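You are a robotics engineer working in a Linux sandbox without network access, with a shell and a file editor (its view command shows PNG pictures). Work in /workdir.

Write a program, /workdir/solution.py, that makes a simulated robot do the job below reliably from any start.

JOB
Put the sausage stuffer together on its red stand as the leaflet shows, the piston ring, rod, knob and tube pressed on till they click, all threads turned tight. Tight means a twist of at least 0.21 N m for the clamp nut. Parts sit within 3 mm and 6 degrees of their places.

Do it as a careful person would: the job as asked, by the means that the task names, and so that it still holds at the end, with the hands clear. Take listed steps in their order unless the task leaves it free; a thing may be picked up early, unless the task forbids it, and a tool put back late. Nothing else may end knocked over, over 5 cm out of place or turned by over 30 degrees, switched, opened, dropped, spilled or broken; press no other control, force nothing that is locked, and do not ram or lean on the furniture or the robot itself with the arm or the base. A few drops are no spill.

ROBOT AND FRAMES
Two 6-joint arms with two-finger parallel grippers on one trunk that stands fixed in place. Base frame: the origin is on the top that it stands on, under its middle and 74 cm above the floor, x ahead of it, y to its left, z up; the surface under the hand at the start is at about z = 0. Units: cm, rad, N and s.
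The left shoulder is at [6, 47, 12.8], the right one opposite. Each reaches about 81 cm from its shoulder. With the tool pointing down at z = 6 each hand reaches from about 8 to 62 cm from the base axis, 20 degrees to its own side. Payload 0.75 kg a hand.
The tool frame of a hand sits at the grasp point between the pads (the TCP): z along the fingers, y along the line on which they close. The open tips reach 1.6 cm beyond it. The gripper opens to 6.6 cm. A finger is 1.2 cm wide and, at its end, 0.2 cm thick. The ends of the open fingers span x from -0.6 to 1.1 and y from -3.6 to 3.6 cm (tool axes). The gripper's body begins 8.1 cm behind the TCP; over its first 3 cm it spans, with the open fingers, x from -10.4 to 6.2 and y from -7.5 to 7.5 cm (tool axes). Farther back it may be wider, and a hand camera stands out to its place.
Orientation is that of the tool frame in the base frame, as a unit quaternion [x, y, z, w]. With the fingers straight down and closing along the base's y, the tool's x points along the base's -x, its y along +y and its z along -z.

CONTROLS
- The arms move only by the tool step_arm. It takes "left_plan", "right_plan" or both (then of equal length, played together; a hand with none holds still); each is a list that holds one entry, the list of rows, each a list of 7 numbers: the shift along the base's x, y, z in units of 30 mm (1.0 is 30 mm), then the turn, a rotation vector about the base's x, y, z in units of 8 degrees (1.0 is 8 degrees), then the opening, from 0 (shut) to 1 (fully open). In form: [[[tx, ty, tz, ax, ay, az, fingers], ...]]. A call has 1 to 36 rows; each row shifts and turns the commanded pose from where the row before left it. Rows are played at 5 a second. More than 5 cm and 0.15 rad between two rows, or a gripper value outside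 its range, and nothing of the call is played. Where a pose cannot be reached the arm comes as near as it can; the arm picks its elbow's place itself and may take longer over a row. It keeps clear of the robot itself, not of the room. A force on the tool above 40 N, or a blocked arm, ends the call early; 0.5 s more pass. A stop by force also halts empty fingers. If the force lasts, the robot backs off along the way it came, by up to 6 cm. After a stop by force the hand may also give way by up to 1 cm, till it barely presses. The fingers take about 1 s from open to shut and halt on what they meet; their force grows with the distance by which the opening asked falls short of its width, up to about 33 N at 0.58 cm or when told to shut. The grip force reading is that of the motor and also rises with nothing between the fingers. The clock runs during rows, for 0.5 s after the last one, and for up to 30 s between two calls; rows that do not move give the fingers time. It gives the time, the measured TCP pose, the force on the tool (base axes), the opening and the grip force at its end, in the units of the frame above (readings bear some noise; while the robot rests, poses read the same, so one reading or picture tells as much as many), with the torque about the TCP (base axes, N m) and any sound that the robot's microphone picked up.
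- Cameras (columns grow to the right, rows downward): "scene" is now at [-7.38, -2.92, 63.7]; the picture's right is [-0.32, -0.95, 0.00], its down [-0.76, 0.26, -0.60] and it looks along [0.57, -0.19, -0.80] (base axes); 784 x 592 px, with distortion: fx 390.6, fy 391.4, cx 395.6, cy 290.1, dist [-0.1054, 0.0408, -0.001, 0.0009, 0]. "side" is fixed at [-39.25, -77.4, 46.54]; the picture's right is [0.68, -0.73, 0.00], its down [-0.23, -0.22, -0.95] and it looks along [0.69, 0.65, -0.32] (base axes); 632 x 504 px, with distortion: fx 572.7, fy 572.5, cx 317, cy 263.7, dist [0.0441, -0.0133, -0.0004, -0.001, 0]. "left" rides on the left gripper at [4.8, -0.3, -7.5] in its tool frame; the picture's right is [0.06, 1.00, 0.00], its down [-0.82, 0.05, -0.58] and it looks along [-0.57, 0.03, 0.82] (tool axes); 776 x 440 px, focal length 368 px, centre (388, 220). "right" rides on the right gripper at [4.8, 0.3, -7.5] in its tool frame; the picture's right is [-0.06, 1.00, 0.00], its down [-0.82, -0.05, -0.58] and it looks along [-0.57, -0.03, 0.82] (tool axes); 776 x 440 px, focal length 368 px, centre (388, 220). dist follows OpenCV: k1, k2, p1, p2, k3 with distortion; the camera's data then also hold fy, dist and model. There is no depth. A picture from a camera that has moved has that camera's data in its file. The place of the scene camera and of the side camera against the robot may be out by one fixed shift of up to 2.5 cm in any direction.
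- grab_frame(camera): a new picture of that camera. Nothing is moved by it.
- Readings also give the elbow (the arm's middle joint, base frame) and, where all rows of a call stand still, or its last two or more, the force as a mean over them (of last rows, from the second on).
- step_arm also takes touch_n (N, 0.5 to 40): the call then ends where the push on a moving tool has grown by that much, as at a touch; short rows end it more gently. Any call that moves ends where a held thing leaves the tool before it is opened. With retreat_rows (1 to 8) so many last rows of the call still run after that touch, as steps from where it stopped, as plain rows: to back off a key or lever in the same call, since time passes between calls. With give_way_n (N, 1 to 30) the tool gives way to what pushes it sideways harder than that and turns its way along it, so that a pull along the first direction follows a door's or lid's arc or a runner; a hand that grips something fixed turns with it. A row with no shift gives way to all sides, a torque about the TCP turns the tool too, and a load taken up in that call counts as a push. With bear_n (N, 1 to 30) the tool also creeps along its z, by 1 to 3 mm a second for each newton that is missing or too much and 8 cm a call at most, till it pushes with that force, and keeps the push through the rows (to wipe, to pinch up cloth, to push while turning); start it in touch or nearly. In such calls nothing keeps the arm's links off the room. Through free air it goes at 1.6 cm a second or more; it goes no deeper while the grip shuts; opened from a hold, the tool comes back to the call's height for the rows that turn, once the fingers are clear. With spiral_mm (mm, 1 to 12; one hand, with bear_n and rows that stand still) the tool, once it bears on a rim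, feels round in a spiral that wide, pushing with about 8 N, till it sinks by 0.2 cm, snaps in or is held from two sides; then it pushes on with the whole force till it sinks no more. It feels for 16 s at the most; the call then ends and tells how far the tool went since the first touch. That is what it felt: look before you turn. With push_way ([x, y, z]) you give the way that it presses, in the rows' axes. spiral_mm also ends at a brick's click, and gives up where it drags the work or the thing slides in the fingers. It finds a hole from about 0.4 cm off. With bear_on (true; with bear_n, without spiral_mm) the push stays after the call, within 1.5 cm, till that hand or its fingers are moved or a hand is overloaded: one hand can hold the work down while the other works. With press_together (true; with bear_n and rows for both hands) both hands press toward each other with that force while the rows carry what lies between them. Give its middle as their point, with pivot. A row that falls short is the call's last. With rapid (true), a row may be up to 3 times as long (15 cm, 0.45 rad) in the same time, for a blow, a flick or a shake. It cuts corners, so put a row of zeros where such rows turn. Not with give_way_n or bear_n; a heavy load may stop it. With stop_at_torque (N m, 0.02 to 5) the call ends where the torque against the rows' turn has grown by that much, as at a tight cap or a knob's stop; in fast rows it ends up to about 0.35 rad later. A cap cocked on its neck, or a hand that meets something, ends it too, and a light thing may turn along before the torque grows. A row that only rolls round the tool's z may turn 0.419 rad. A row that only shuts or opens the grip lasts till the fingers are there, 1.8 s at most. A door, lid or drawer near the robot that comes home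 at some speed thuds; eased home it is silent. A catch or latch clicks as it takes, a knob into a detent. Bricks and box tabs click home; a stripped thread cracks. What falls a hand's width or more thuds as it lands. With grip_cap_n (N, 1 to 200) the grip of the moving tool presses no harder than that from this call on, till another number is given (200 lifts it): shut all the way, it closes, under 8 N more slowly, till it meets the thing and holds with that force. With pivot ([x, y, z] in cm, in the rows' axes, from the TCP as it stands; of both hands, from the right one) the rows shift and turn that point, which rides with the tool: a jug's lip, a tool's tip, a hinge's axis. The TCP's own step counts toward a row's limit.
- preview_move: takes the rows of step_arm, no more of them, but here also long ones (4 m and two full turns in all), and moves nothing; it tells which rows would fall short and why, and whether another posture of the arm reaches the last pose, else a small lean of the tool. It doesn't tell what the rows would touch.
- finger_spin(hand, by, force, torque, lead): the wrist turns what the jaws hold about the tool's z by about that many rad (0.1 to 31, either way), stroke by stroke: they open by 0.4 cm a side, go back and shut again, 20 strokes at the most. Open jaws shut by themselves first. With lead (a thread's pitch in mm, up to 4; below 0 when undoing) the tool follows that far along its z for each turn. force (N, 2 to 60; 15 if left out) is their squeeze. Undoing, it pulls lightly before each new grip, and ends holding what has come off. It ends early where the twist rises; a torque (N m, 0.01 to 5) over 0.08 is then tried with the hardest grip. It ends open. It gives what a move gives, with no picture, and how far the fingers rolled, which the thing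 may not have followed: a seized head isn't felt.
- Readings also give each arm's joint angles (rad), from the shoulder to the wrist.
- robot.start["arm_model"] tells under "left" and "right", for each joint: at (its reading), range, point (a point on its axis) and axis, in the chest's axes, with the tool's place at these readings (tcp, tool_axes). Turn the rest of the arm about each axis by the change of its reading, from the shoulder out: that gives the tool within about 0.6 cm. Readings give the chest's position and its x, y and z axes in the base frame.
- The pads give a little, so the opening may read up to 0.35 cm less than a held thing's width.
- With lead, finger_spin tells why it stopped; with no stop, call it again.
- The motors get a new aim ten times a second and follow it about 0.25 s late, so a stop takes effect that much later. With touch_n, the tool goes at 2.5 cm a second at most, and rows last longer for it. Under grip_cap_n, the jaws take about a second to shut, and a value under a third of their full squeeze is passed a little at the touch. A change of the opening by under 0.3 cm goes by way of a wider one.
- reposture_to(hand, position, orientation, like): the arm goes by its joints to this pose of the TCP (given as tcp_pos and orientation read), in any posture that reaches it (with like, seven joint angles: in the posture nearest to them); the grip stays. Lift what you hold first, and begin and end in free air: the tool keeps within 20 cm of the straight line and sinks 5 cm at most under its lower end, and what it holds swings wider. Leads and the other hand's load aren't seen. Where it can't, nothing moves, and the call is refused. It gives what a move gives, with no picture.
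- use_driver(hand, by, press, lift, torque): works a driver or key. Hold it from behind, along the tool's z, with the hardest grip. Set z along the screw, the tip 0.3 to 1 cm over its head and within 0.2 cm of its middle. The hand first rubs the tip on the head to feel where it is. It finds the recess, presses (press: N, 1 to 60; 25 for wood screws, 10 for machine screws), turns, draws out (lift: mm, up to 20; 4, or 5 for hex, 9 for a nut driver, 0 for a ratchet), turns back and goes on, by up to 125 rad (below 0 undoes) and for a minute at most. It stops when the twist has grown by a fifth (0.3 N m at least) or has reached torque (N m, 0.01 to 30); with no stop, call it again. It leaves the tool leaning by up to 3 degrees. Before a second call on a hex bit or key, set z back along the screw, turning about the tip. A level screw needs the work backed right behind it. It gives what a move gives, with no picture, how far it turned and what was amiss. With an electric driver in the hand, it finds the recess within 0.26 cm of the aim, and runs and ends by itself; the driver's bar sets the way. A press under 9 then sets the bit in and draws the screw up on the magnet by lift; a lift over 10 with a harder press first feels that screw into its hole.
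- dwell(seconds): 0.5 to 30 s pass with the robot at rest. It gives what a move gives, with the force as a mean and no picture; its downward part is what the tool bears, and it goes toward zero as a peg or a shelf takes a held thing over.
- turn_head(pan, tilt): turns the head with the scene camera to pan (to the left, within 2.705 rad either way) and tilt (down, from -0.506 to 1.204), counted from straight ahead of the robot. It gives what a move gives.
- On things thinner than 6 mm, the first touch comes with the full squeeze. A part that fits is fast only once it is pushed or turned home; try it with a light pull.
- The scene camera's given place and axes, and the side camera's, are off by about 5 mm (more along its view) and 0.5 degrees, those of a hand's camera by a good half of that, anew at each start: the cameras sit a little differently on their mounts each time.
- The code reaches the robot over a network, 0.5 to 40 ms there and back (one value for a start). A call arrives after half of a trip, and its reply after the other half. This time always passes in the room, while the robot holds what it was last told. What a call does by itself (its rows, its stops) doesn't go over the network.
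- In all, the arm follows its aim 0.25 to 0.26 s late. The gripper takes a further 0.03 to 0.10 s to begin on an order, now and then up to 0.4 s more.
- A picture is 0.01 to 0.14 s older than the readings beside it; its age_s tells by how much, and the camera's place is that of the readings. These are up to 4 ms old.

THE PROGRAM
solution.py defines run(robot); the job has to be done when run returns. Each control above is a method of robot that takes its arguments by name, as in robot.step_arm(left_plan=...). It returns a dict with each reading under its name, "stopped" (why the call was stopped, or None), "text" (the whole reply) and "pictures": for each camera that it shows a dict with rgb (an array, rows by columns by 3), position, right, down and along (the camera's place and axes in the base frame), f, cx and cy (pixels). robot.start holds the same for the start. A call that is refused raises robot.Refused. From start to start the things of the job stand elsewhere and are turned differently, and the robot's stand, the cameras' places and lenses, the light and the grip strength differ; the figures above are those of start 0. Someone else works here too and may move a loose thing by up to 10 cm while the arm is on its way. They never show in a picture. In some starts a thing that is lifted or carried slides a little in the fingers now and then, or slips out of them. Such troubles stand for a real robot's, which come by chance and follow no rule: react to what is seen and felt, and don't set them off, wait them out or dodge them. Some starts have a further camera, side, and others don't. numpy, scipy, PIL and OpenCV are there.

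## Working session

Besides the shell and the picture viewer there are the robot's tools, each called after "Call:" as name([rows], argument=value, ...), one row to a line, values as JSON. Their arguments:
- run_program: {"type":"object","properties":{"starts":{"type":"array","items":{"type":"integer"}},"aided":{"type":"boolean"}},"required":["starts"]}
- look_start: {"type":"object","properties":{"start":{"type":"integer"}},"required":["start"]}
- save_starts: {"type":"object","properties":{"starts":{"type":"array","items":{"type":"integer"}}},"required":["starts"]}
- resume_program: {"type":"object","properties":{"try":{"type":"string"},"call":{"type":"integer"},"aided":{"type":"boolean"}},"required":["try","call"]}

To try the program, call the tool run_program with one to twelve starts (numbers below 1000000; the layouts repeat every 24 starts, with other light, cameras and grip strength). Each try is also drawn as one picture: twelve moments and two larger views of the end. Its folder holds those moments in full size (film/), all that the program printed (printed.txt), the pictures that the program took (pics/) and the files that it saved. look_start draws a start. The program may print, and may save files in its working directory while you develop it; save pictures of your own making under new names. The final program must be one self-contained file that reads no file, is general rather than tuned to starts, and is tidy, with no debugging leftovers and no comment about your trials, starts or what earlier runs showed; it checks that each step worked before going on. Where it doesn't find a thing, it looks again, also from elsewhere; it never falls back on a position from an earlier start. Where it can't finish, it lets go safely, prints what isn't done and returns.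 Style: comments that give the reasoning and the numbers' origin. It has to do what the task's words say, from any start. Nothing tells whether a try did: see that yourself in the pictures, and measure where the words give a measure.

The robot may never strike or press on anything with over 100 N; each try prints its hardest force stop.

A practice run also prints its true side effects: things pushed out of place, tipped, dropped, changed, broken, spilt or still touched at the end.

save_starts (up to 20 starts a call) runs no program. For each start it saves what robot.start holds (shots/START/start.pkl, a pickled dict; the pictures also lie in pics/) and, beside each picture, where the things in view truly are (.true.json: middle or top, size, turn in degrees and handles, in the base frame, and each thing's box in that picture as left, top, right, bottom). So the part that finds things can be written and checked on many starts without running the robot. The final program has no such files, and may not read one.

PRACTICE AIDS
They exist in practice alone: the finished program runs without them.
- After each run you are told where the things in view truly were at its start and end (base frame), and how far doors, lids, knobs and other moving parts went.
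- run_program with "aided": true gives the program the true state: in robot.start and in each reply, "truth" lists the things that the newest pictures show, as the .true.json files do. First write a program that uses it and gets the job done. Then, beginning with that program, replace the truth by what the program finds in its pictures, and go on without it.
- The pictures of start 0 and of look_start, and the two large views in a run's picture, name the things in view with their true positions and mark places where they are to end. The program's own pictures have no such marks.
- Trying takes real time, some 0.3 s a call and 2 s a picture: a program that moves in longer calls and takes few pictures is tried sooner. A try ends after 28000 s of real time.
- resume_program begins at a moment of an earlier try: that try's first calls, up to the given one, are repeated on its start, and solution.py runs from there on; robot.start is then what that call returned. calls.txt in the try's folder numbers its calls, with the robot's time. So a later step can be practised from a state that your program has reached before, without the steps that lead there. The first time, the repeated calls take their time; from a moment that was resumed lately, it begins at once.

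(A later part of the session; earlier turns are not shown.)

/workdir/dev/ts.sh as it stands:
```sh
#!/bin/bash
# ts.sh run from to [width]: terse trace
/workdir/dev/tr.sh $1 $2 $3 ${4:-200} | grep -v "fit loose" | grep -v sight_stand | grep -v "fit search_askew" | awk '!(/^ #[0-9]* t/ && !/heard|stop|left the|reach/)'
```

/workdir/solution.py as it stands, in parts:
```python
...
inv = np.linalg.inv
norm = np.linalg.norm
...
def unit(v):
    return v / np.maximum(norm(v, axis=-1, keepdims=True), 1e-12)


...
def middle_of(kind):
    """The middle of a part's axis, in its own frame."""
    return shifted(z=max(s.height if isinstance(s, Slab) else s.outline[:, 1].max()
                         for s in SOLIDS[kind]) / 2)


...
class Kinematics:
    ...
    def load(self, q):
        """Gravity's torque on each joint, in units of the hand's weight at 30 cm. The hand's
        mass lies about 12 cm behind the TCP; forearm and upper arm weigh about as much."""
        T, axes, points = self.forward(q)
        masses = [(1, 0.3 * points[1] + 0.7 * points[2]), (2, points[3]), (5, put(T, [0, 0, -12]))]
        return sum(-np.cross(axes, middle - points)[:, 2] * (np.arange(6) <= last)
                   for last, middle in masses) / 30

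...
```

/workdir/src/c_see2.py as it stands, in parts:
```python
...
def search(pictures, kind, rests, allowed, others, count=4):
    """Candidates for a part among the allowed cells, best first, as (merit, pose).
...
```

```bash
cd /workdir && cat src/c_see2.py src/d_kin.py src/d_kin2.py src/e_room.py
```

```text
# ---------------------------------------------------------------- finding things by colour

# Colours as (brightness, redness, blueness) = log G, log R/G, log B/G, each less the table's,
# which takes out the light and the camera's cast. Medians and spreads are of pixels on the parts.
RED = (-0.8, 0.95, 0.04), (0.5, 0.3, 0.12)
COLOURS = {
    "table": ((0.0, 0.0, 0.0), (0.4, 0.05, 0.05)),
    "stand": RED,
    "yoke": RED,
    "seal": ((-0.27, 0.68, -0.42), (0.3, 0.14, 0.14)),
    "piston": ((0.27, 0.10, 0.13), (0.2, 0.05, 0.05)),
    "ring": ((-1.15, 0.17, 0.05), (0.35, 0.12, 0.12)),
    "rod": ((-0.13, 0.15, 0.03), (0.25, 0.09, 0.1)),
    "barrel": ((0.2, 0.04, 0.14), (0.15, 0.05, 0.04)),
    "bush": ((-0.25, 0.35, -0.79), (0.45, 0.1, 0.27)),
    "nut": ((-0.92, 0.10, 0.11), (0.3, 0.07, 0.07)),
    "knob": ((-0.55, 0.33, -0.06), (0.3, 0.09, 0.1)),
    "tube": ((0.36, 0.11, 0.12), (0.25, 0.05, 0.05)),
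}

# The table top is searched in cells: from the arms' bases to past the leaflet's foot,
# and from the right edge to the neighbouring kit.
CELL = 0.4
CELLS_X, CELLS_Y = np.arange(0, 60, CELL), np.arange(-60, 26, CELL)
CELLS = grid(CELLS_X, CELLS_Y)


def likeness(hue, kind):
    middle, sigma = COLOURS[kind]
    return np.exp(-0.5 * (((hue - middle) / sigma) ** 2).sum(-1) ** 2 / 4)


def table_hue(pictures):
    """The commonest colour where the table lies in these pictures of one camera."""
    points = grid(np.arange(10, 48), np.arange(-40, 10), [0])
    hues = np.vstack([p.read(p.hue, p.project(points[p.shows(points, ())])) for p in pictures])
    middle = np.median(hues, 0)
    for width in (0.12, 0.08, 0.05, 0.05):
        middle = np.median(hues[norm((hues - middle)[:, 1:], axis=1) < width], 0)
    return middle


def plan_view(pictures, kind, z):
    """How like `kind` each cell looks at this height, and how well it is seen, by picture.
    Steep views count most, as less stands in their way."""
    points = np.c_[CELLS, np.full(len(CELLS), z)]
    like, weight = [], []
    for p in pictures:
        pixels = p.project(points)
        like.append(likeness(p.read(p.hue, pixels) - p.table, kind))
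        weight.append(p.read(p.open, pixels) * unit(points - p.camera[:3, 3])[:, 2] ** 4)
    shape = len(pictures), len(CELLS_X), len(CELLS_Y)
    return np.reshape(like, shape), np.reshape(weight, shape)


def footprint(kind, T):
    """Filter that answers a body seen from above: plus on it, minus in a band round it."""
    n = 2 * int(9 / CELL) + 1
    points = np.c_[grid(*[(np.arange(n) - n // 2) * CELL] * 2), np.zeros(n * n)]
    eye = 1000 * UP
    reach = [s.hit(put(inv(T), eye), unit(points - eye) @ T[:3, :3]) for s in SOLIDS[kind]]
    body = np.isfinite(reach).any(0).reshape(n, n).astype(np.uint8)
    if kind == "barrel":  # its far wall shows through it, so it looks solid
        body = (norm(points, axis=1) < 3).reshape(n, n).astype(np.uint8)
    disc = [cv2.getStructuringElement(cv2.MORPH_ELLIPSE, (k, k)) for k in (3, 7)]
    band = cv2.dilate(body, disc[1]) - cv2.dilate(body, disc[0])
    return body / body.sum() - 0.9 * band / band.sum()


def middle_of(kind):
    """The middle of a part's axis, in its own frame."""
    return shifted(z=max(s.height if isinstance(s, Slab) else s.outline[:, 1].max()
                         for s in SOLIDS[kind]) / 2)


def resting(kind):
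    """The poses in which a part can rest on the table, its middle over the origin: on its
    underside first, then on each other edge of its outline's hull that has the centre of mass
    over it, its top towards x. Long thin parts don't stay standing."""
    if kind == "yoke":
        return [EYE]
    outline, poses = SOLIDS[kind][0].outline, []
    r, z = ((outline[1:] + outline[:-1]) / 2).T
    centre = np.average(z, weights=r * r * np.diff(outline[:, 1])) * UP
    hull = cv2.convexHull(np.float32(np.vstack([outline, outline * [-1, 1]])))[:, 0]
    for a, b in zip(hull, np.roll(hull, -1, axis=0)):
        T = turned(y=np.degrees(abs(np.arctan2(b[1] - a[1], b[0] - a[0])))) @ inv(middle_of(kind))
        ends, top = put(T, [(a[0], 0, a[1]), (b[0], 0, b[1])]), put(T, centre)
        stable = ends[:, 0].min() - 0.1 < top[0] < ends[:, 0].max() + 0.1
        if stable and a[0] + b[0] >= 0 and norm(b - a) > max(0.8, 0.4 * (top[2] - ends[0, 2])):
            poses.append(shifted(z=-ends[0, 2]) @ T)
    return [T for T in sorted(poses, key=lambda T: -T[2, 2]) if T[2, 2] > -0.1 or kind not in SYMMETRIC]


def laid_out(kind):
    """How a part lies at the start: the rod in the rack's block, the rings on its rails, and
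    the tube on its collar and tip."""
    if kind == "tube":
        return resting(kind)[1:2]
    return [shifted(z={"rod": 0.8, "seal": 1.75, "ring": 1.75}.get(kind, 0))]


def colour_heights(kind, rest):
    """The heights at which a resting part's colour is looked for."""
    if rest[2, 2] > 0.99 and kind in ("rod", "barrel", "piston", "knob"):
        return {"rod": [7, 9, 11, 13, 15], "barrel": [2, 6, 10], "piston": [0.8], "knob": [2.3]}[kind]
    z = put(rest, part_points(kind))[:, 2]
    return [0.25 * z.min() + 0.75 * z.max() if abs(rest[2, 2]) > 0.99 else z.mean()]


def search(pictures, kind, rests, allowed, others, count=4):
    """Candidates for a part among the allowed cells, best first, as (merit, pose).

    Colour proposes them; the merit joins it with the share of the outline found as edges.
    """
    found = []
    for rest in rests:
        headings = range(0, 360, 12) if kind == "yoke" or abs(rest[2, 2]) < 0.99 else [0]
        views = [plan_view(pictures, kind, z) for z in colour_heights(kind, rest)]
        like = np.mean([(v * w).sum(0) / (w.sum(0) + 0.02) for v, w in views], 0)
        answers = np.array([cv2.filter2D(like, -1, footprint(kind, turned(z=h) @ rest)) for h in headings])
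        score = np.where(allowed, answers.max(0).ravel(), 0)
        for _ in range(count):
            cell = score.argmax()
            if score[cell] < max(0.1, 0.4 * max([c for c, _ in found], default=0)):
                break
            heading = headings[answers.reshape(len(headings), -1)[:, cell].argmax()]
            found.append((score[cell], shifted(*CELLS[cell]) @ turned(z=heading) @ rest))
            score[norm(CELLS - CELLS[cell], axis=1) < 2.5] = 0
    ranked = []
    for colour, T in sorted(found, key=lambda f: -f[0])[:count * len(rests)]:
        middle = (T @ middle_of(kind))[None, :3, 3]
        clear = [p for p in pictures if p.shows(middle, others)[0]]
        clear = sorted(clear, key=lambda p: norm(p.camera[:3, 3] - middle))[:4]
        if clear:
            T = fit(clear, SOLIDS[kind], T, spread([0.5, 0.5, 0.01], [0.1, 0.1, 6]), others, (8, 6, 4, 3, 2))[0]
            share = np.mean([p.evidence(SOLIDS[kind], T, others, 2)[2] for p in clear])
            ranked.append((share * np.sqrt(colour), T))
    return sorted(ranked, key=lambda f: -f[0])


def attitudes(kind):
    """Turns that cover the ways in which a part can lie, closely enough for a fit to take over."""
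    if kind == "yoke":
        turns = [turned(z=h) @ turned(y=tilt) for h in range(0, 180, 12) for tilt in span(30, 15)]
    else:
        turns = [turned(z=h) @ turned(y=tilt) for tilt in np.arange(0, 91 if kind in SYMMETRIC else 181, 22.5)
                 for h in np.arange(0, 360, 25 / max(np.sin(np.radians(tilt)), 0.01))]
    return np.array(turns)[:, :3, :3]


def search_askew(pictures, kind, places, others):
    """Like `search`, for a part that leans on something or has fallen on the stand, its middle
    near one of `places`. At the likeliest places, each attitude climbs to where the colour is
    on the body and not round it; the edges then decide between the attitudes."""
    dice, solids, centre, turns = np.random.default_rng(0), SOLIDS[kind], inv(middle_of(kind)), attitudes(kind)
    body = dice.permutation(put(centre, part_points(kind)))[:60]
    body -= 0.12 * unit(body)
    ways = np.array([(np.cos(a), np.sin(a)) for a in np.arange(12) * np.pi / 6])
    maps = [cv2.GaussianBlur(likeness(p.hue - p.table, kind), (0, 0), 1.5) * p.open for p in pictures]
    for (p, like), T in itertools.product(zip(pictures, maps), [T for twin, T in others if twin is solids]):
        cv2.fillConvexPoly(like, cv2.convexHull(np.int32(p.project(put(T, part_points(kind))))), 0)

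    def colour(middles, turns):
        points, total = middles[:, None] + body @ turns.transpose(0, 2, 1), 0
        for p, like in zip(pictures, maps):
            on = p.project(points)
            off = np.take_along_axis(on, (on @ ways.T).argmax(1)[..., None], 1) + 7 * ways
            total += np.sqrt(np.maximum(p.read(like, on).mean(1) - 1.3 * p.read(like, off).mean(1), 0))
        return total / len(pictures)

    likely, most, found = colour(places, dice.choice(turns, len(places))), 0, []
    for _ in range(5):
        middles = np.tile(places[likely.argmax()], (len(turns), 1))
        likely[norm(places - middles[0], axis=1) < 4] = 0
        score = colour(middles, turns)
        for step in np.geomspace(0.8, 0.08, 60):
            tried = middles + dice.normal(0, step, middles.shape)
            new = colour(tried, turns)
            middles[new > score], score = tried[new > score], np.maximum(new, score)
        best = pose(middles[score.argmax()], turns[score.argmax()])
        clear = [p for p in pictures if p.shows(put(best, 1.2 * body), others).mean() > 0.3]
        if len(clear) < 2 or score.max() < 0.3:
            continue
        reaches = np.geomspace(0.8 * clear[0].focal[0] / norm(clear[0].camera[:3, 3] - best[:3, 3]), 3, 5)
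        fits = [fit(clear, solids, pose(middles[k], turns[k]) @ centre, spread(0.4, 10), (), reaches)
                for k in np.flatnonzero(score > 0.6 * score.max())]
        upright = [seek(p, solids, pose(best[:3, 3]) @ centre, spread(0.35, 3), others) for p in clear]
        for T, *_ in sorted(fits, key=lambda f: -f[1])[:8] + upright:
            T = fit(clear, solids, T, spread(0.4, 10), others, (6, 4, 3, 2))[0]
            # Each picture gets 1 mm of play. Right fits then have a share of 0.65 and more and wrong
            # ones up to 0.6, except the part upside down, which explains fewer edges.
            shares = np.array([fit([p], solids, T, spread(0.1, 1), others, (5, 3, 2, 2))[1] for p in clear])
            explained = (shares - 0.35) @ [len(p.outline(solids, T, others)[0]) for p in clear]
            if shares.mean() > 0.62 and explained > most:
                most, found = explained, [(shares.mean() ** 2 * np.sqrt(score.max()), T)]
    return found


def find_stand(picture):
    """Rough pose of the stand in the head camera's picture: red on its plate, none beside it."""
    red = likeness(picture.hue - picture.table, "stand")
    on = grid(np.linspace(-4.4, 4.4, 7), np.linspace(-6.9, 6.9, 9), [0.6])
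    off = np.vstack([grid(np.linspace(-4, 4, 5), [-8.3, 8.3], [0.6]),
                     grid([-5.8, 5.8], [-7, -6, -5, 5, 6, 7], [0.4])])
    spots = grid(np.arange(15, 55, 0.5), np.arange(-45, 10, 0.5), [0])
    best = 0.3, None
    for heading in span(45, 5):
        T = turned(z=heading)
        on_red, off_red = (picture.read(red, picture.project(spots[:, None] + put(T, p))).mean(1)
                           for p in (on, off))
        score = on_red - off_red
        if score.max() > best[0]:
            best = score.max(), shifted(*spots[score.argmax()]) @ T
    return best[1]


def spot_stand(picture, guess):
    """Move a guess of the stand across the view, by up to 160 px, onto the red in the picture."""
    step, margin = 4, 40
    red = ((likeness(picture.hue - picture.table, "stand") - 0.25) * picture.open)[::step, ::step]
    pixels = grid(*(np.arange(n) * step for n in red.shape))[:, ::-1]
    seen = inv(guess) @ picture.camera
    rays = unit(np.c_[(pixels - picture.centre) / picture.focal, np.ones(len(pixels))]) @ seen[:3, :3].T
    body = np.isfinite([s.hit(seen[:3, 3], rays) for s in SOLIDS["stand"][:2]]).any(0)
    body = body.reshape(red.shape).astype(np.uint8)
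    pattern = 1.7 * body - 0.7 * cv2.dilate(body, np.ones((7, 7), np.uint8))
    match = cv2.matchTemplate(np.float32(np.pad(red, margin)), np.float32(pattern), cv2.TM_CCORR)
    across = step * (np.array(cv2.minMaxLoc(match)[3]) - margin) / picture.focal
    return nudge(guess, np.r_[picture.camera[:3, :2] @ across * inv(seen)[2, 3], 0, 0, 0])


# ---------------------------------------------------------------- the arm's model

JOINTS = [0, 1, 3, 4, 5, 6]  # the reading at index 2 belongs to no joint


class Kinematics:
    """The right arm as its model gives it, and as it truly is: each joint is off by a
    constant and sags with the weight that it carries."""

    def __init__(self, model, chest):
        self.rest = np.array(model["at"])[JOINTS]
        self.points = np.array(model["point"])[JOINTS] + chest
        self.axes = unit(np.array(model["axis"])[JOINTS])
        self.limits = np.array(model["range"])[JOINTS]
        u, _, v = np.linalg.svd(np.array(model["tool_axes"]).T)
        self.tool = pose(np.array(model["tcp"]) + chest, u @ v)
        self.offset, self.sag = np.zeros(6), np.zeros(6)

    def forward(self, q):
        """Tool pose, and each joint's axis and a point on it."""
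        R, t, axes, points = EYE[:3, :3], np.zeros(3), [], []
        for axis, point, angle in zip(self.axes, self.points, q - self.rest):
            axes.append(R @ axis)
            points.append(R @ point + t)
            R = R @ rot(axis * angle)
            t = points[-1] - R @ point
        return pose(t, R) @ self.tool, np.array(axes), np.array(points)

    def jacobian(self, q):
        T, axes, points = self.forward(q)
        return T, np.c_[np.cross(axes, T[:3, 3] - points), axes].T

    def load(self, q):
        """Gravity's torque on each joint, in units of the hand's weight at 30 cm. The hand's
        mass lies about 12 cm behind the TCP; forearm and upper arm weigh about as much."""
        T, axes, points = self.forward(q)
        masses = [(1, 0.3 * points[1] + 0.7 * points[2]), (2, points[3]), (5, put(T, [0, 0, -12]))]
        return sum(-np.cross(axes, middle - points)[:, 2] * (np.arange(6) <= last)
                   for last, middle in masses) / 30

    def bent(self, q):
        return q + self.offset + self.sag * self.load(q)

    def true(self, q):
        return self.forward(self.bent(q))[0]

    def allows(self, q):
        """Keep off the joints' ends, and off the stretched elbow and wrist, where the arm is soft."""
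        inside = (q > self.limits[:, 0] + 0.06) & (q < self.limits[:, 1] - 0.06)
        return inside.all() and q[2] > 0.4 and q[4] > 0.15

    def solve(self, goal, q=None):
        """The readings at which the tool truly has this pose, or None: those near q, or
        else those with the elbow up and the wrist within half a turn of its middle."""
        fresh = q is None
        if fresh:
            way = goal[:2, 3] - 20 * goal[:2, 2] - self.points[0, :2]  # to the wrist
            waist = np.arctan2(way[1], way[0])
            q = np.array([waist, 0, 1.5, 0, 1.4, waist - np.arctan2(-goal[0, 1], goal[1, 1])])
        for _ in range(20):
            if fresh:
                q[5] = (q[5] + np.pi) % (2 * np.pi) - np.pi
            T, J = self.jacobian(self.bent(q))
            error = twist_to(goal, T)
            if np.abs(error).max() < 2e-4:
                return q if self.allows(q) else None
            step = np.linalg.lstsq(J, error, rcond=1e-5)[0]
            q = q + step * min(1, 0.5 / np.abs(step).max())
        return None


class Calibration:
    """Fits an arm's joint offsets and sag, its camera's mount and the stand's place to all
    pictures of the stand at once. What a picture says is kept as a sighting:
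    (readings, stand in the camera's frame, information and pull along the stand's axes)."""

    # Expected sizes: offsets of some degrees, sag of one, and the mount as the fingers show it.
    SIGMA = np.r_[[0.06] * 6, [0.02] * 6, [0.03] * 3, [0.003] * 3]

    def __init__(self, kinematics, mount, stand, stand_doubt):
        self.kinematics, self.sightings = kinematics, []
        self.first_mount = self.mount = mount
        self.first_stand = self.stand = stand
        self.sigma = np.r_[self.SIGMA, stand_doubt]
        self.x = np.zeros(21)
        kinematics.offset, kinematics.sag = np.zeros((2, 6))

    def camera(self, q):
        return self.kinematics.true(q) @ self.mount

    def play(self, q, point, joint_doubt=0.0006):
        """Covariance of the twist, about `point`, by which a picture may differ from the model.
        The default is the encoders' step of 1.5 mrad and the readings' rounding."""
        T, J = self.kinematics.jacobian(self.kinematics.bent(q))
        J = carry(T[:3, 3], point) @ J * joint_doubt
        return J @ J.T + spread(0.015, 0.04)

    def sight(self, picture, q, others=(), reach=2):
        """Fit the stand in one picture, near to where the model expects it."""
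        picture.camera = self.camera(q)
        doubt = self.play(q, self.stand[:3, 3], 0.001 * reach)
        T = fit([picture], SOLIDS["stand"], self.stand, doubt, others, (max(reach, 4), reach))[0]
        information, pull, share = picture.evidence(SOLIDS["stand"], T, others, reach)
        A = in_axes(T)
        return (q, inv(picture.camera) @ T, A.T @ information @ A, A.T @ pull), share

    def solve(self):
        model = self.kinematics
        for _ in range(2):
            normal, right = np.diag(self.sigma ** -2), -self.x / self.sigma ** 2
            at, A = self.stand[:3, 3], in_axes(self.stand)
            for q, seen, information, pull in self.sightings:
                T, J = model.jacobian(model.bent(q))
                camera = T @ self.mount
                J = carry(T[:3, 3], at) @ J
                G = -np.c_[J, J * model.load(q), carry(camera[:3, 3], at) @ in_axes(T), -np.eye(6)[:, [0, 1, 5]]]
                information = A @ information @ A.T
                pull = A @ pull + information @ twist_to(camera @ seen, self.stand)
                soften = G.T @ inv(np.eye(6) + information @ self.play(q, at))
                normal, right = normal + soften @ information @ G, right + soften @ pull
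            self.x += np.linalg.solve(normal, right)
            model.offset, model.sag = self.x[:6], self.x[6:12]
            self.mount = nudge(self.first_mount, self.x[12:18])
            self.stand = nudge(self.first_stand, np.r_[self.x[18:20], 0, 0, 0, self.x[20]])

    def begin(self, pictures, readings):
        """From where the red lies down to sub-pixel edges. Returns the share of outline found."""
        for _ in range(2):
            self.sightings = []
            for picture, q in zip(pictures, readings):
                picture.camera = self.camera(q)
                T = spot_stand(picture, self.stand)
                information = in_axes(T).T @ inv(spread([0.4, 0.4, 3], 10, picture.camera)) @ in_axes(T)
                self.sightings.append((q, inv(picture.camera) @ T, information, np.zeros(6)))
            self.solve()
        for reach in 12, 12, 8, 8, 6, 6, 4, 4, 3, 2, 2:
            self.sightings, shares = map(list, zip(*(self.sight(p, q, (), reach)
                                                     for p, q in zip(pictures, readings))))
            self.solve()
        for picture, q in zip(pictures, readings):
            picture.camera = self.camera(q)
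        return np.mean(shares)


def measure_mount(frames, nominal, opening):
    """The camera's true place against the fingers. They are dark and stay put while the
    background changes, so a bright percentile of all frames shows just their outline."""
    outline = dict(frames[0], rgb=np.percentile([f["rgb"] for f in frames], 75, axis=0))
    edges, doubt = finger_edges(opening), spread(0.3, 0.2)
    T = fit([Picture(outline, nominal)], edges, EYE, doubt, (), (36, 30, 20, 12, 8, 4))[0]
    T = fit([Picture(f, nominal) for f in frames], edges, EYE, doubt, (), (4, 3, 2), T)[0]
    return inv(T) @ nominal


# ---------------------------------------------------------------- keeping clear

def box_points(low, high):
    """Points on a box's faces, close enough that a tie rod can't pass far between them."""
    points = grid(*(np.linspace(a, b, int((b - a) / 1.2) + 2) for a, b in zip(low, high)))
    return points[(np.isclose(points, low) | np.isclose(points, high)).any(1)]


# The gripper behind its fingers, in the tool frame, as measured with the other hand's camera:
# rail, its tapered plate, motor, the unused camera with its strut, the hand camera, the wrist.
HAND_BODY = np.vstack([box_points(*box) for box in [
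    ((-2.4, -7.5, -10.7), (2.4, 7.5, -8.1)),
    *[((0.15 * y - 3.5, -y, -10.7), (3.5 - 0.15 * y, y, -10.3)) for y in (1, 2.5, 3.5, 5)],
    ((-2.5, -1.8, -14), (2.5, 1.8, -10.7)), ((-10.4, -2.1, -14.5), (-5, 2.1, -10.2)),
    ((-5, -1, -13), (-2.5, 1, -10.5)), ((3.5, -1.2, -9.5), (6.2, 1.2, -6.8)),
    ((-2.7, -2.7, -20), (2.7, 2.7, -14))]])
# One finger in slices: z, its reach along x, and along y beyond half the opening.
FINGER = np.vstack([grid(np.linspace(x0, x1, 5), np.linspace(y0, y1, 3), [z]) for z, x0, x1, y0, y1 in [
    (1.6, -0.3, 0.85, 0, 0.2), (0.6, -0.6, 1.1, 0.1, 0.55), (-0.5, -0.95, 1.3, 0.2, 1.0),
    (-2, -1.5, 1.7, 0.35, 1.6), (-3.5, -2.0, 2.3, 0.5, 2.3), (-5, -2.6, 3.0, 0.6, 2.8),
    (-6.5, -2.6, 3.0, 0.3, 2.8), (-8, -2, 2, 0.3, 2.8)]])
# The forearm's underside, as (along it from the wrist, sideways, down): motors, then the tube.
FOREARM = [grid(np.arange(-2, 12, 1.2), span(4.4, 1.1), [2.3]), grid(np.arange(11.5, 28, 1.2), span(2.2, 1.1), [1.7])]
TIP = 1.6  # the fingertips' reach beyond the TCP
CLUTTER_TOP = 4  # the height of the rack and of the other kit's parts


def hand_points(opening):
    finger = FINGER + [0, opening / 2, 0]
    return np.vstack([HAND_BODY, finger, finger * [1, -1, 1]])


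def part_points(kind):
    return np.vstack([s.edges(100 * np.ones(3))[0][::3] for s in SOLIDS[kind]])


def part_posts(kind, T):
    """Upright cylinders (x, y, radius, top) that enclose a part."""
    points = put(T, part_points(kind))
    if kind == "yoke":
        spine, radius = put(T, grid(span(5.6, 1.4), [0], [0])), 2.15
    elif abs(T[2, 2]) < 0.9:
        spine = put(T, np.linspace(0, 2, 8)[:, None] * middle_of(kind)[:3, 3])
        radius = SOLIDS[kind][0].outline[:, 0].max()
    else:
        spine, radius = T[None, :3, 3], norm(points[:, :2] - T[:2, 3], axis=1).max()
    return [(x, y, radius, points[:, 2].max()) for x, y, _ in spine]


class Room:
    """What the arms must keep clear of: upright cylinders by name, and the leaning leaflet."""

    LEAFLET_LEAN, LEAFLET_TOP = 0.58, 26.5  # cm back for each cm up, and its height

    def __init__(self):
        self.leaflet_foot = np.inf
        # The head's pole, and each arm's base plate, the zone that the robot keeps out of, and its shoulder.
        self.posts = {"robot": [(0, 0, 5.5, 10), (-2, 0, 4, 70)]
                      + [(6, y, r, top) for y in (-47, 47) for r, top in ((11, 2.5), (10.5, 9), (6.8, 18))]}

    def add_stand(self, T):
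        posts = [(0, 0, 3.6, 6.4), (-4.2, 0, 1.55, 4.55), (-5.6, 0, 1.1, 4.1)]
        posts += [(x, y, 1.9, 0.9) for x in span(3.4, 3.4) for y in span(6, 3)]
        ties = [(0, y, 0.4, TIE_ROD_TOP) for y in (-TIE_ROD_Y, TIE_ROD_Y)]
        for name, local in ("stand", posts), ("tie rods", ties):
            self.posts[name] = [(*put(T, [x, y, 0])[:2], r, top) for x, y, r, top in local]

    def gap(self, points, without=()):
        """The least distance from the points to anything but the table and the named things."""
        posts = np.array([p for name, group in self.posts.items() if name not in without for p in group])
        low, high = points.min(0) - 5, points.max(0) + 5
        posts = posts[(posts[:, 3] > low[2]) & ((posts[:, :2] + posts[:, 2:3] > low[:2])
                                                & (posts[:, :2] - posts[:, 2:3] < high[:2])).all(1)]
        x, y, z = points.T[:, :, None]
        to_posts = np.maximum(np.hypot(x - posts[:, 0], y - posts[:, 1]) - posts[:, 2], z - posts[:, 3])
        before = (self.leaflet_foot + self.LEAFLET_LEAN * z - x) / np.hypot(1, self.LEAFLET_LEAN)
        return min(to_posts.min(initial=5), np.maximum(before, z - self.LEAFLET_TOP).min())

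    def arm_gap(self, kinematics, q, points, without=()):
        """The same for an arm: its forearm, and `points` that ride with its tool."""
        T, axes, joints = kinematics.forward(kinematics.bent(q))
        forearm = np.vstack([joints[4] + local @ [-axes[3], side, np.cross(side, axes[3])]
                             for local, side in zip(FOREARM, (axes[4], axes[2]))])
        return min(self.gap(put(T, points), without), self.gap(forearm, without),
                   put(T, HAND_BODY)[:, 2].min())


def downward(heading, lean=0.0):
    """Tool pose with the fingers down. Its camera looks along `heading` (degrees from x),
    and the fingers lean that way by `lean`, about the line on which they close."""
    return turned(z=heading) @ turned(y=180 - lean)
```

```bash
cd /workdir && ls runs | tail -14 && cat dev/tr.sh && dev/ts.sh runs/029_start145 5 5 170 | head -90
```

```text
027_start143
028_start0
029_start144
029_start145
029_start146
029_start147
029_start148
029_start149
029_start150
029_start151
029_start152
029_start153
029_start154
029_start155
#!/bin/bash
# tr.sh run from-step to-step [width] : compact trace
awk -v a=$2 -v b=$3 'BEGIN{s=1} NR==1&&/^@/{s=$2+1} {if (s>=a && s<=b) print} /^= step/{s=$3+1}' /workdir/runs/$1/trace.txt | sed -e 's/  */ /g' -e 's/\[ /[/g' -e 's/ sd\[.*//' -e 's/moved //' -e 's/ step r/ r/' -e 's/, / /g' -e 's/ cpu[0-9]*//' -e 's/(right hand)//' -e 's/; the commanded.*//' -e "s/'//g" -e "s/stops so far[^|]*//" | grep -v -e "plan_grasp \[" -e "^ File" -e '^ *[~^]*$' | cut -c1-${4:-420}awk: cmd. line:1: fatal: cannot open file `/workdir/runs/runs/029_start145/trace.txt' for reading: No such file or directory
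```

```bash
cd /workdir && cat dev/enters.py && python dev/enters.py 024 025 026 028 029
```

```text
import glob,re,sys,collections
D=collections.defaultdict(list)
for f in sorted(sum([glob.glob(f'/workdir/runs/{p}_start*/trace.txt') for p in sys.argv[1:]],[])):
    cur=None;key=None;run=f.split('start')[1].split('/')[0]
    def close():
        if key: D[key].append((n,rubs,run))
    for l in open(f):
        if l.startswith('> pick'): close();key=None;cur=re.search(r"'(\w+)",l).group(1)
        elif l.startswith('> enter'): close();g=float(re.search(r'\[([\d.]+)',l).group(1));key=(cur,g);n=0;rubs=0
        elif l.startswith('> rub'): rubs+=1
        elif l.startswith(('> ','mount','= ')): close();key=None
        elif key and 'lower to' in l and abs(float(re.search(r'to ([-\d.]+):',l).group(1))-(key[1]-.85))<.011: n+=1
for k,v in D.items():
    c=collections.Counter(n for n,r,_ in v);print(k,len(v),'tries',sorted(c.items()),'rubbed',sum(r>0 for n,r,_ in v),[f'{run}:{n}' for n,r,run in v if n>2])
('ring', 0.76) 49 tries [(1, 42), (2, 4), (3, 2), (6, 1)] rubbed 0 ['107:6', '107:3', '145:3']
('rod', 1.55) 41 tries [(1, 39), (2, 2)] rubbed 0 []
('barrel', 1.6) 42 tries [(1, 38), (2, 2), (13, 1), (14, 1)] rubbed 3 ['107:14', '107:13']
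('yoke', 3.16) 40 tries [(1, 39), (2, 1)] rubbed 3 []
('yoke', 1.2) 40 tries [(1, 38), (2, 2)] rubbed 27 []
('bush', 4.2) 44 tries [(1, 43), (3, 1)] rubbed 0 ['131:3']
('bush', 1.14) 44 tries [(1, 39), (2, 2), (8, 2), (14, 1)] rubbed 17 ['102:8', '102:14', '102:8']
('nut', 1.96) 75 tries [(0, 1), (1, 69), (2, 3), (3, 1), (8, 1)] rubbed 7 ['108:3', '109:8']
('knob', 1.17) 37 tries [(1, 29), (2, 7), (4, 1)] rubbed 0 ['101:4']
('tube', 1.2) 36 tries [(1, 34), (4, 2)] rubbed 6 ['104:4', '106:4']
```

```bash
cd /workdir && dev/ts.sh 029_start145 5 5 170 | head -100
```

```text
> pick [ring 2.5]
 #71 pic truth [(ring [3.5 -24.72 2.1] 0 80.0)]
 fit confirm ring share 0.81 mm[-0.51 -0.09 0.15] deg[-0.24 -0.2 -0.02] at[3.43 -24.75 1.75] axis[-0.2 0.26]
 settled [-0.06 -0.44 -0.29]
> bring [4 5.6]
 #76 pic truth [(ring [3.6 -24.62 4.7] 1 80.0) (believed [3.46 -24.7 4.72])]
 fit firm ring share 0.74 mm[-0.06 0.24 0.59] deg[0.03 0.09 -0.04] at[3.46 -24.68 4.43] axis[-0.45 0.02]
 settled [-0.18 0.08 -0.13]
> enter [0.76 piston]
 #80 pic truth [(ring [0.1 0.08 10.2] 0 108.0) (believed [0.02 0.01 10.27])]
 fit firm ring share 0.78 mm[-0.17 0.15 0.61] deg[0. 0.19 -0.04] at[0.02 0.01 9.92] axis[0.04 0.12]
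 settled [0.5 0.04 -0.27]
 lower to -0.09: 0.38 aside(base) [0.64 0.66 -0. ]
 lower to 1.76: 2.01 aside(base) [0.28 0.28 -0. ]
 #88 pic truth [(ring [0.1 -0.02 8.4] 9 108.0) (believed [-0.01 -0.02 8.39])]
 fit firm ring share 0.77 mm[-0.15 0.17 0.56] deg[0.01 0.18 -0.04] at[-0.01 -0.01 8.03] axis[-0.08 -0.18]
 SLID ring mm[0.78 0.25 -1.05] deg[-0.36 9.4 3.56]
 settled [0.19 -0.17 -0.18]
 lower to -0.09: 0.49 aside(base) [0.3 0.56 -0. ]
 lower to 1.76: 1.87 aside(base) [-1.45 2.1 -0. ]
 #99 pic truth [(ring [-0.1 0.28 8.2] 10 112.0) (believed [-0.2 0.17 8.21])]
 fit firm ring share 0.82 mm[0.01 0.03 -0.08] deg[-0.12 0.21 -0.72] at[-0.23 0.13 7.86] axis[5.03 7.97]
 fit check piston share 0.33 mm[-0.49 -4.5 -0.76] deg[0.37 0.17 0. ] at[-0.11 -0.51 4.99] axis[0.04 -0.65]
 settled [-0.04 -0.43 -0.13]
 lower to -0.09: 0.48 aside(base) [-1.14 2.28 -0. ]
 lower to 1.76: 1.92 aside(base) [-0.47 0.72 -0. ]
 #108 pic truth [(ring [0.0 0.08 8.3] 15 113.0) (believed [-0.08 -0.01 8.27])]
 fit firm ring share 0.79 mm[0.01 0.03 -0.14] deg[-0.17 0.28 -0.96] at[-0.11 -0.06 7.92] axis[4.64 8.17]
 SLID ring mm[0.37 0.1 -0.96] deg[-0.41 5.22 8.61]
mount ring: the ring has shifted in the fingers
> bring [4 5.6]
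 #109 pic truth [(ring [0.0 0.08 8.4] 15 113.0) (believed [-0.09 -0.03 8.37])]
 fit firm ring share 0.89 mm[-0.02 0.03 -0.01] deg[0.05 0.12 -1.27] at[-0.14 -0.09 8.03] axis[8.86 11. ]
 settled [-0.73 0.78 -1.53]
> enter [0.76 piston]
 #113 pic truth [(ring [0.0 0.28 10.3] 15 176.0) (believed [-0.09 0.18 10.34])]
 fit firm ring share 0.89 mm[-0.03 -0.01 0. ] deg[-0.04 0.13 -1.32] at[-0.05 0.11 10. ] axis[-7.4 11.98]
 settled [-0.53 -0.03 -0.76]
 lower to -0.09: 0.27 aside(base) [0.93 -0.27 0. ]
> press []
 lower to -0.20: 0.07 aside(base) [1.01 -0.37 0. ]
 lower to -0.50: 0.01 aside(base) [0.62 -0.13 0. ]
 lower to -0.80: 0.01 aside(base) [0.7 -0.05 0. ]
 lower to -1.10: -0.00 aside(base) [0.91 0.17 -0. ]
 lower to -1.40: 0.01 aside(base) [1.09 0.32 -0. ]
 lower to 2.50: 2.52 aside(base) [1.24 -1.79 0. ]
mount ring: the ring doesnt click
> lay_down []
 #130 t199.2 r34 p[19.05 -9.73 20.6] F[-2.6 -8.0 -6.3] Mz0.03 q6 -2.211 w0.0 g7.0 heard: thud | stopped in row 24 : the held thing left the tool
mount ring: there is nothing between the fingers
> hunt [ring]
 #132 pic truth [(ring [-11.2 -13.02 1.6] 180 158.0)]
 #134 pic truth [(ring [-11.2 -13.02 1.6] 180 158.0)]
 #136 pic truth [(ring [-11.2 -13.02 1.6] 180 158.0)]
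 search ring in 3: 0.21[19.8 -27.6 1.7]z1.0 0.18[43.6 -12.2 -0. ]z1.0 0.11[41.8 -11.7 1.7]z1.0
 askew ring in 3: 
 #138 pic truth [(ring [-11.2 -13.02 1.6] 180 158.0)]
 #140 pic truth [(ring [-11.2 -13.02 1.6] 180 158.0)]
 #142 pic truth [(ring [-11.2 -13.02 1.6] 180 158.0)]
 search ring in 6: 0.10[40.7 -13.9 1.7]z1.0 0.09[41.9 -11.7 1.7]z1.0 0.05[4.9 -0.8 1.8]z1.0
 askew ring in 3: 0.68[20.4 -28.6 1.1]z1.00
> pick [ring 2.5]
 #144 pic truth [(ring [-11.2 -13.02 1.6] 180 158.0)]
 fit confirm ring share 0.81 mm[-0.56 -0.24 1.49] deg[-0.25 0.33 -0.16] at[-11.26 -13.01 1.3 ] axis[-0.93 -0.59]
 settled [-0.26 -0.75 0.58]
> bring [4 5.6]
 #154 pic truth [(ring [-11.2 -13.02 4.2] 179 158.0) (believed [-11.2 -13.03 4.09])]
 fit firm ring share 0.71 mm[-0.28 -0.13 1.07] deg[-0.16 0.05 -0.01] at[-11.22 -13.04 3.85] axis[-0.98 -0.4 ]
 settled [0.63 0.74 -0.66]
> enter [0.76 piston]
 #158 pic truth [(ring [0.1 0.08 10.4] 178 -148.0) (believed [0.08 0.05 10.39])]
 fit firm ring share 0.74 mm[-0.11 -0.32 1.17] deg[-0.32 -0.15 -0.01] at[0.08 0.04 10.05] axis[-0.01 0.33]
 settled [0.42 -0.29 0.22]
 lower to -0.09: 0.51 aside(base) [0.57 1.44 -0. ]
 lower to 1.76: 2.04 aside(base) [0.29 1.61 -0. ]
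 #162 pic truth [(ring [0.0 0.18 8.4] 165 -150.0) (believed [-0.02 0.12 8.41])]
 fit firm ring share 0.71 mm[-0.09 -0.36 1.18] deg[-0.25 -0.15 -0.01] at[-0.02 0.12 8.06] axis[0.03 -0.26]
 SLID ring mm[1.78 0.27 -1.92] deg[0.06 14.59 6.57]
 settled [0.33 -0.15 1.25]
 lower to -0.09: 0.55 aside(base) [-0.15 1.55 -0. ]
 lower to 1.76: 1.95 aside(base) [0.19 1.56 -0. ]
 #174 pic truth [(ring [0.1 0.18 8.3] 167 -143.0) (believed [-0.04 0.12 8.27])]
 fit firm ring share 0.90 mm[-0.06 -0.11 0.38] deg[0.21 -0.02 -1.01] at[-0.09 0.04 7.97] axis[6.93 11.98]
 fit check piston share 0.87 mm[-2.27 -1.35 0.28] deg[0.07 0.01 0. ] at[-0.29 -0.19 5.08] axis[-0.11 -0.33]
mount ring: the ring has shifted in the fingers
> lay_down []
 #177 pic truth [(ring [-13.6 7.68 4.3] 166 11.0) (believed [-13.6 7.62 4.37])]
 fit firm ring share 0.95 mm[0.12 0.08 0.52] deg[-0.3 0.3 -1.12] at[-13.53 7.67 4.04] axis[-11.39 -8.01]
> pick [ring 2.5]
 #182 pic truth [(ring [-13.4 7.68 0.4] 180 11.0)]
 fit confirm ring share 0.82 mm[0.52 0.43 0.41] deg[-0.25 -0.03 -0.01] at[-13.49 7.66 0.04] axis[-0.03 0.25]
 settled [-0.56 0.28 0.14]
> bring [4 5.6]
 #187 pic truth [(ring [-13.4 7.78 3.1] 180 11.0) (believed [-13.45 7.82 3.11])]
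 fit firm ring share 0.74 mm[-0.31 -0.43 0.7 ] deg[-0.06 0.05 -0.02] at[-13.48 7.78 2.83] axis[-0.09 0.05]
 settled [0.4 1.22 0.32]
> enter [0.76 piston]
 #191 pic truth [(ring [-0.2 -0.02 10.2] 179 -11.0) (believed [-0.25 -0.12 10.26])]
 fit firm ring share 0.79 mm[-0.46 -0.29 0.7 ] deg[-0.07 0.11 -0.02] at[-0.25 -0.11 9.91] axis[-0.12 -0.28]
 settled [-0.49 -0.05 -0.3 ]
```

```bash
cd /workdir && cat > dev/ringstat.py <<'EOF'
import glob,re,sys,pickle,numpy as np
name=sys.argv[1]; gate=float(sys.argv[2])
num=lambda s:[float(x) for x in re.findall(r'-?\d+\.?\d*(?:e-?\d+)?',s)]
rows=[]
for f in sorted(sum([glob.glob(f'/workdir/runs/{p}_start*/trace.txt') for p in sys.argv[3:]],[])):
    run=f.split('/')[3]; cur=None; inn=False; k=0; st=None; p=None; ns=0
    for l in open(f):
        if l.startswith('> pick'): cur=re.search(r"'(\w+)",l).group(1); inn=False
        elif l.startswith('> enter'): inn=cur==name and abs(num(l)[0]-gate)<.01; k=0
        elif l.startswith(('> ','mount','= ')) and not l.startswith('> rub'): inn=False
        elif inn and 'settled' in l: st=num(l)
        elif inn and ' step ' in l: q6=float(re.search(r'q6 (\S+)',l).group(1))
        elif inn and 'lower to' in l and abs(num(l)[0]-(gate-.85))<.011:
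            v=num(l); k+=1; rows.append((run,k,v[1],st,v[2:4],q6))
for run,k,h,st,a,q6 in rows:
    print(f"{run:14s} try{k} h {h:5.2f} settled {st[0]:5.2f} {st[1]:5.2f} {st[2]:5.2f} end {a[0]:5.2f} {a[1]:5.2f} q6 {q6:5.2f}", 'FAIL' if h>max(gate-.52,.38)-.03 else '')
EOF
python dev/ringstat.py ring 0.76 024 025 026 028 029 | grep -e try1 -e FAIL
```

```text
024_start100   try1 h  0.09 settled -0.15  0.01 -0.64 end  0.01  0.11 q6 -0.20 
024_start101   try1 h  0.04 settled  0.36 -0.03 -0.65 end  0.06  0.15 q6 -0.10 
024_start102   try1 h  0.12 settled -0.16  0.31  0.44 end  0.19 -0.31 q6 -0.26 
024_start103   try1 h  0.06 settled  0.45 -0.26  1.60 end  0.12  0.07 q6 -0.07 
024_start104   try1 h  0.10 settled  0.29  0.06 -1.30 end  0.14 -0.17 q6 -0.03 
024_start105   try1 h  0.09 settled -1.89  0.23 -0.61 end -0.80 -0.03 q6 -0.07 
024_start106   try1 h  0.05 settled -0.24 -0.16  0.80 end  0.64  0.12 q6 -0.10 
024_start107   try1 h  0.24 settled  0.15  0.24 -0.62 end  0.51  0.36 q6 -0.09 
024_start107   try2 h  0.86 settled  1.12 -1.94  0.39 end  1.60 -1.70 q6 -0.13 FAIL
024_start107   try3 h  0.86 settled  0.28  0.40  0.98 end  0.92  1.32 q6 -0.13 FAIL
024_start107   try4 h  0.66 settled -1.92  0.11  0.81 end -0.00  0.14 q6 -0.12 FAIL
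024_start107   try5 h  0.55 settled  2.36  1.11  0.22 end  1.61  1.27 q6 -0.13 FAIL
024_start107   try6 h  0.50 settled  0.09  0.19  1.65 end -0.36  1.15 q6 -0.16 FAIL
024_start107   try1 h  0.27 settled -0.22 -0.02 -1.89 end -0.47 -0.44 q6  1.86 
024_start107   try2 h  0.55 settled  0.12  0.19  0.56 end -0.12  0.74 q6  1.85 FAIL
024_start107   try1 h  0.13 settled  0.33  0.39 -1.64 end  1.02  1.06 q6  1.84 
024_start107   try1 h  0.15 settled -0.25 -0.38  0.99 end  0.12  0.65 q6  1.83 
024_start107   try1 h  0.18 settled  0.08  0.43 -1.04 end  1.80 -0.25 q6  1.83 
024_start108   try1 h  0.06 settled -0.42 -0.26 -0.09 end -0.72  0.35 q6 -0.24 
024_start109   try1 h  0.01 settled -0.44  0.04 -1.03 end  0.05 -0.22 q6 -0.14 
024_start110   try1 h -0.06 settled  0.40  0.24 -0.05 end -0.59  0.55 q6 -0.22 
024_start111   try1 h  0.15 settled  0.16 -0.23 -0.48 end  0.42 -0.44 q6  0.01 
025_start102   try1 h  0.18 settled  0.28 -0.04 -0.13 end -0.22 -0.15 q6 -0.20 
025_start103   try1 h  0.30 settled -0.16  0.04  0.69 end  0.13  0.85 q6 -0.01 
025_start107   try1 h  0.11 settled  0.72 -0.37 -0.07 end  0.69 -0.30 q6 -0.03 
025_start110   try1 h  0.13 settled  0.23  0.24 -0.73 end -0.09  0.78 q6 -0.18 
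025_start112   try1 h  0.45 settled -0.21  3.44 -0.78 end  1.31  1.56 q6 -0.21 FAIL
025_start112   try2 h  0.44 settled -1.10  1.18 -0.67 end  1.54  1.55 q6 -0.30 FAIL
025_start112   try1 h  0.35 settled  0.27 -0.26  1.04 end  1.05 -0.07 q6 -1.39 
025_start113   try1 h  0.16 settled -0.45 -0.02 -0.65 end  0.31  0.31 q6 -0.07 
025_start114   try1 h  0.44 settled  0.45  1.41  0.07 end  1.47  1.43 q6 -0.13 FAIL
025_start116   try1 h  0.02 settled -0.27  0.23 -0.46 end -0.29 -0.13 q6 -0.07 
025_start117   try1 h  0.05 settled -0.32 -0.36  0.28 end -0.05  0.06 q6 -0.00 
025_start118   try1 h  0.04 settled -0.40  0.15 -1.25 end  0.35  0.17 q6 -0.12 
025_start119   try1 h  0.25 settled -0.10 -0.35  0.20 end  0.26  0.01 q6 -0.17 
026_start120   try1 h  0.05 settled  0.06  0.14 -0.07 end  0.00 -0.23 q6 -0.21 
026_start121   try1 h  0.52 settled  0.01  0.45 -1.18 end  0.02  1.28 q6  1.85 FAIL
026_start125   try1 h  0.05 settled  0.64 -1.18  0.96 end  0.10  0.03 q6 -0.11 
026_start126   try1 h  0.20 settled  0.08 -0.26 -0.11 end  0.20  0.66 q6  1.61 
026_start128   try1 h  0.11 settled -0.48  0.19  1.26 end -0.10 -0.32 q6  0.02 
026_start131   try1 h  0.07 settled -0.00 -0.48 -0.69 end -0.06 -0.40 q6 -0.02 
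029_start144   try1 h  0.34 settled  1.33 -0.69 -1.14 end  0.67  0.64 q6 -0.23 
029_start145   try1 h  0.38 settled  0.50  0.04 -0.27 end  0.64  0.66 q6 -0.07 FAIL
029_start145   try2 h  0.49 settled  0.19 -0.17 -0.18 end  0.30  0.56 q6 -0.12 FAIL
029_start145   try3 h  0.48 settled -0.04 -0.43 -0.13 end -1.14  2.28 q6 -0.13 FAIL
029_start145   try1 h  0.27 settled -0.53 -0.03 -0.76 end  0.93 -0.27 q6 -1.22 
029_start145   try1 h  0.51 settled  0.42 -0.29  0.22 end  0.57  1.44 q6 -0.03 FAIL
029_start145   try2 h  0.55 settled  0.33 -0.15  1.25 end -0.15  1.55 q6 -0.13 FAIL
029_start145   try1 h  0.06 settled -0.49 -0.05 -0.30 end -0.11 -0.09 q6  0.03 
029_start146   try1 h  0.07 settled -0.09  0.50 -0.61 end  0.29  0.11 q6 -0.17 
029_start147   try1 h  0.07 settled -0.42 -0.04 -0.43 end  0.67 -0.91 q6  1.72 
029_start148   try1 h  0.19 settled  0.40 -0.32 -1.36 end  0.48 -0.13 q6 -0.21 
029_start149   try1 h  0.03 settled -0.24  0.33  1.77 end  0.15  0.16 q6 -0.12 
029_start150   try1 h  0.08 settled -0.15 -0.51  0.65 end -0.05 -0.23 q6 -0.20 
029_start151   try1 h  0.15 settled -0.20 -0.70  0.86 end  0.32 -0.11 q6 -0.01 
029_start152   try1 h  0.23 settled  0.05 -0.04  1.09 end  0.58  0.77 q6  0.02 
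029_start153   try1 h  0.16 settled  0.28  0.33 -0.28 end  0.09 -0.01 q6 -0.06 
029_start154   try1 h  0.07 settled  0.48 -2.04 -1.55 end  0.46 -0.13 q6 -0.10 
029_start155   try1 h  0.09 settled -0.24 -0.05 -0.31 end  0.45 -0.19 q6 -0.03 
```

```bash
cd /workdir && cat > dev/bias.py <<'EOF'
# true minus believed offset of the held part from the part it goes onto, at the first picture of enter
import glob,re,sys,pickle,numpy as np,runpy
g=runpy.run_path('/workdir/solution.py'); globals().update({k:v for k,v in g.items() if not k.startswith('__')})
N={v:k for k,v in g['_NAMES'].items()}
pairs=[('ring',0.76,'piston'),('rod',1.55,'piston'),('bush',4.2,'rod'),('knob',1.17,'rod'),('barrel',1.6,'piston'),('bush',1.14,'yoke')]
out={p:[] for p in pairs}
for d in sorted(sum([glob.glob(f'/workdir/runs/{p}_start*') for p in sys.argv[1:]],[])):
    try: L=pickle.load(open(d+'/log.pkl','rb'))
    except Exception as e: continue
    log={e['n']:e for e in L['log']}; F=L['fits']
    cur=None; want=None; seen=set()
    for l in open(d+'/trace.txt'):
        if l.startswith('> pick'): cur=re.search(r"'(\w+)",l).group(1)
        elif l.startswith('> enter'):
            gate=float(re.search(r'\[([\d.]+)',l).group(1)); want=next((p for p in pairs if p[0]==cur and abs(p[1]-gate)<.01 and p not in seen),None)
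            if want: seen.add(want)
        elif want and ' pic truth' in l:
            n=int(re.search(r'#(\d+)',l).group(1)); tr={t['name']:t for t in log[n]['r'].get('truth',[])}
            a=[f for f in F if f['n']==n and f['who']=='firm']; s=[f for f in F if f['n']==n and f['who']=='sight_stand']
            if a and s and N[want[0]] in tr and N[want[2]] in tr:
                a,s=a[0],s[0]; fix=s['T']@inv(s['stand'])
                oth=dict((k,T) for k,T in s['others'])
                A=inv(fix)@a['T']@middle_of(want[0]); B=oth[want[2]]@middle_of(want[2])
                e=(np.array(tr[N[want[0]]]['centre'])-np.array(tr[N[want[2]]]['centre']))-(A-B)[:3,3]
                h=unit(a['camera'][:2,2]) if abs(a['camera'][2,2])<.99 else np.array([1,0])
                out[want].append((*(10*e),10*e[:2]@h,10*e[:2]@[-h[1],h[0]],np.degrees(np.arctan2(h[1],h[0])),d[-3:]))
            want=None
for p,v in out.items():
    X=np.array([x[:6] for x in v]); ok=norm(X[:,:2],axis=1)<2.5; X=X[ok]
    print(p,len(v),ok.sum(),'mean xyz,along,left',X[:,:5].mean(0),'sd',X[:,:5].std(0),'heading',np.percentile(X[:,5],[10,50,90]))
    if p[0]=='ring':
        print([(x[6],round(x[3],1),round(x[4],1)) for x in v])
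EOF
python dev/bias.py 024 025 026 028 029
```

```text
('ring', 0.76, 'piston') 41 41 mean xyz,along,left [ 0.22  0.24 -0.48  0.32  0.01] sd [0.45 0.44 1.22 0.47 0.42] heading [48.34 50.53 54.04]
[('100', np.float64(0.4), np.float64(-0.8)), ('101', np.float64(0.2), np.float64(0.8)), ('102', np.float64(0.4), np.float64(-0.0)), ('103', np.float64(0.6), np.float64(-0.3)), ('104', np.float64(-0.3), np.float64(-0.7)), ('105', np.float64(0.6), np.float64(-0.4)), ('106', np.float64(-0.4), np.float64(0.9)), ('107', np.float64(0.6), np.float64(-0.6)), ('108', np.float64(0.8), np.float64(0.4)), ('109', np.float64(-0.1), np.float64(0.5)), ('110', np.float64(0.8), np.float64(-0.5)), ('111', np.float64(0.4), np.float64(-0.3)), ('102', np.float64(0.6), np.float64(-0.5)), ('103', np.float64(0.5), np.float64(0.3)), ('107', np.float64(-0.8), np.float64(0.3)), ('110', np.float64(-0.3), np.float64(-0.5)), ('112', np.float64(0.3), np.float64(0.3)), ('113', np.float64(0.5), np.float64(-0.3)), ('114', np.float64(0.4), np.float64(0.4)), ('116', np.float64(0.3), np.float64(0.5)), ('117', np.float64(0.4), np.float64(0.5)), ('118', np.float64(-0.5), np.float64(-0.1)), ('119', np.float64(1.3), np.float64(0.3)), ('120', np.float64(0.1), np.float64(0.3)), ('121', np.float64(0.7), np.float64(-0.4)), ('125', np.float64(0.8), np.float64(0.3)), ('126', np.float64(-0.2), np.float64(0.7)), ('128', np.float64(0.3), np.float64(0.1)), ('131', np.float64(-0.7), np.float64(-0.2)), ('144', np.float64(0.4), np.float64(0.1)), ('145', np.float64(0.5), np.float64(-0.0)), ('146', np.float64(0.5), np.float64(-0.6)), ('147', np.float64(0.1), np.float64(0.1)), ('148', np.float64(1.0), np.float64(-0.3)), ('149', np.float64(1.0), np.float64(-0.3)), ('150', np.float64(-0.3), np.float64(-0.1)), ('151', np.float64(0.6), np.float64(0.2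)), ('152', np.float64(0.2), np.float64(-0.1)), ('153', np.float64(0.2), np.float64(0.2)), ('154', np.float64(0.3), np.float64(0.0)), ('155', np.float64(0.9), np.float64(-0.1))]
('rod', 1.55, 'piston') 41 41 mean xyz,along,left [ 0.78  0.86 -1.75  1.16 -0.05] sd [0.45 0.47 0.46 0.49 0.42] heading [46.95 49.99 53.21]
('bush', 4.2, 'rod') 38 37 mean xyz,along,left [ 0.17 -0.13  0.27  0.01 -0.26] sd [0.51 0.62 0.74 0.58 0.54] heading [32.28 43.44 50.28]
('knob', 1.17, 'rod') 36 34 mean xyz,along,left [ 0.57 -0.39 -0.28  0.19 -0.66] sd [0.7  0.73 0.78 0.65 0.77] heading [36.13 42.74 51.24]
('barrel', 1.6, 'piston') 40 40 mean xyz,along,left [ 0.16  0.37 -0.91  0.4   0.04] sd [0.44 0.5  0.59 0.5  0.43] heading [60.07 61.82 64.39]
('bush', 1.14, 'yoke') 38 38 mean xyz,along,left [-0.12 -1.02  1.12 -0.75 -0.68] sd [0.53 0.5  0.56 0.59 0.47] heading [27.01 43.32 50.64]
```

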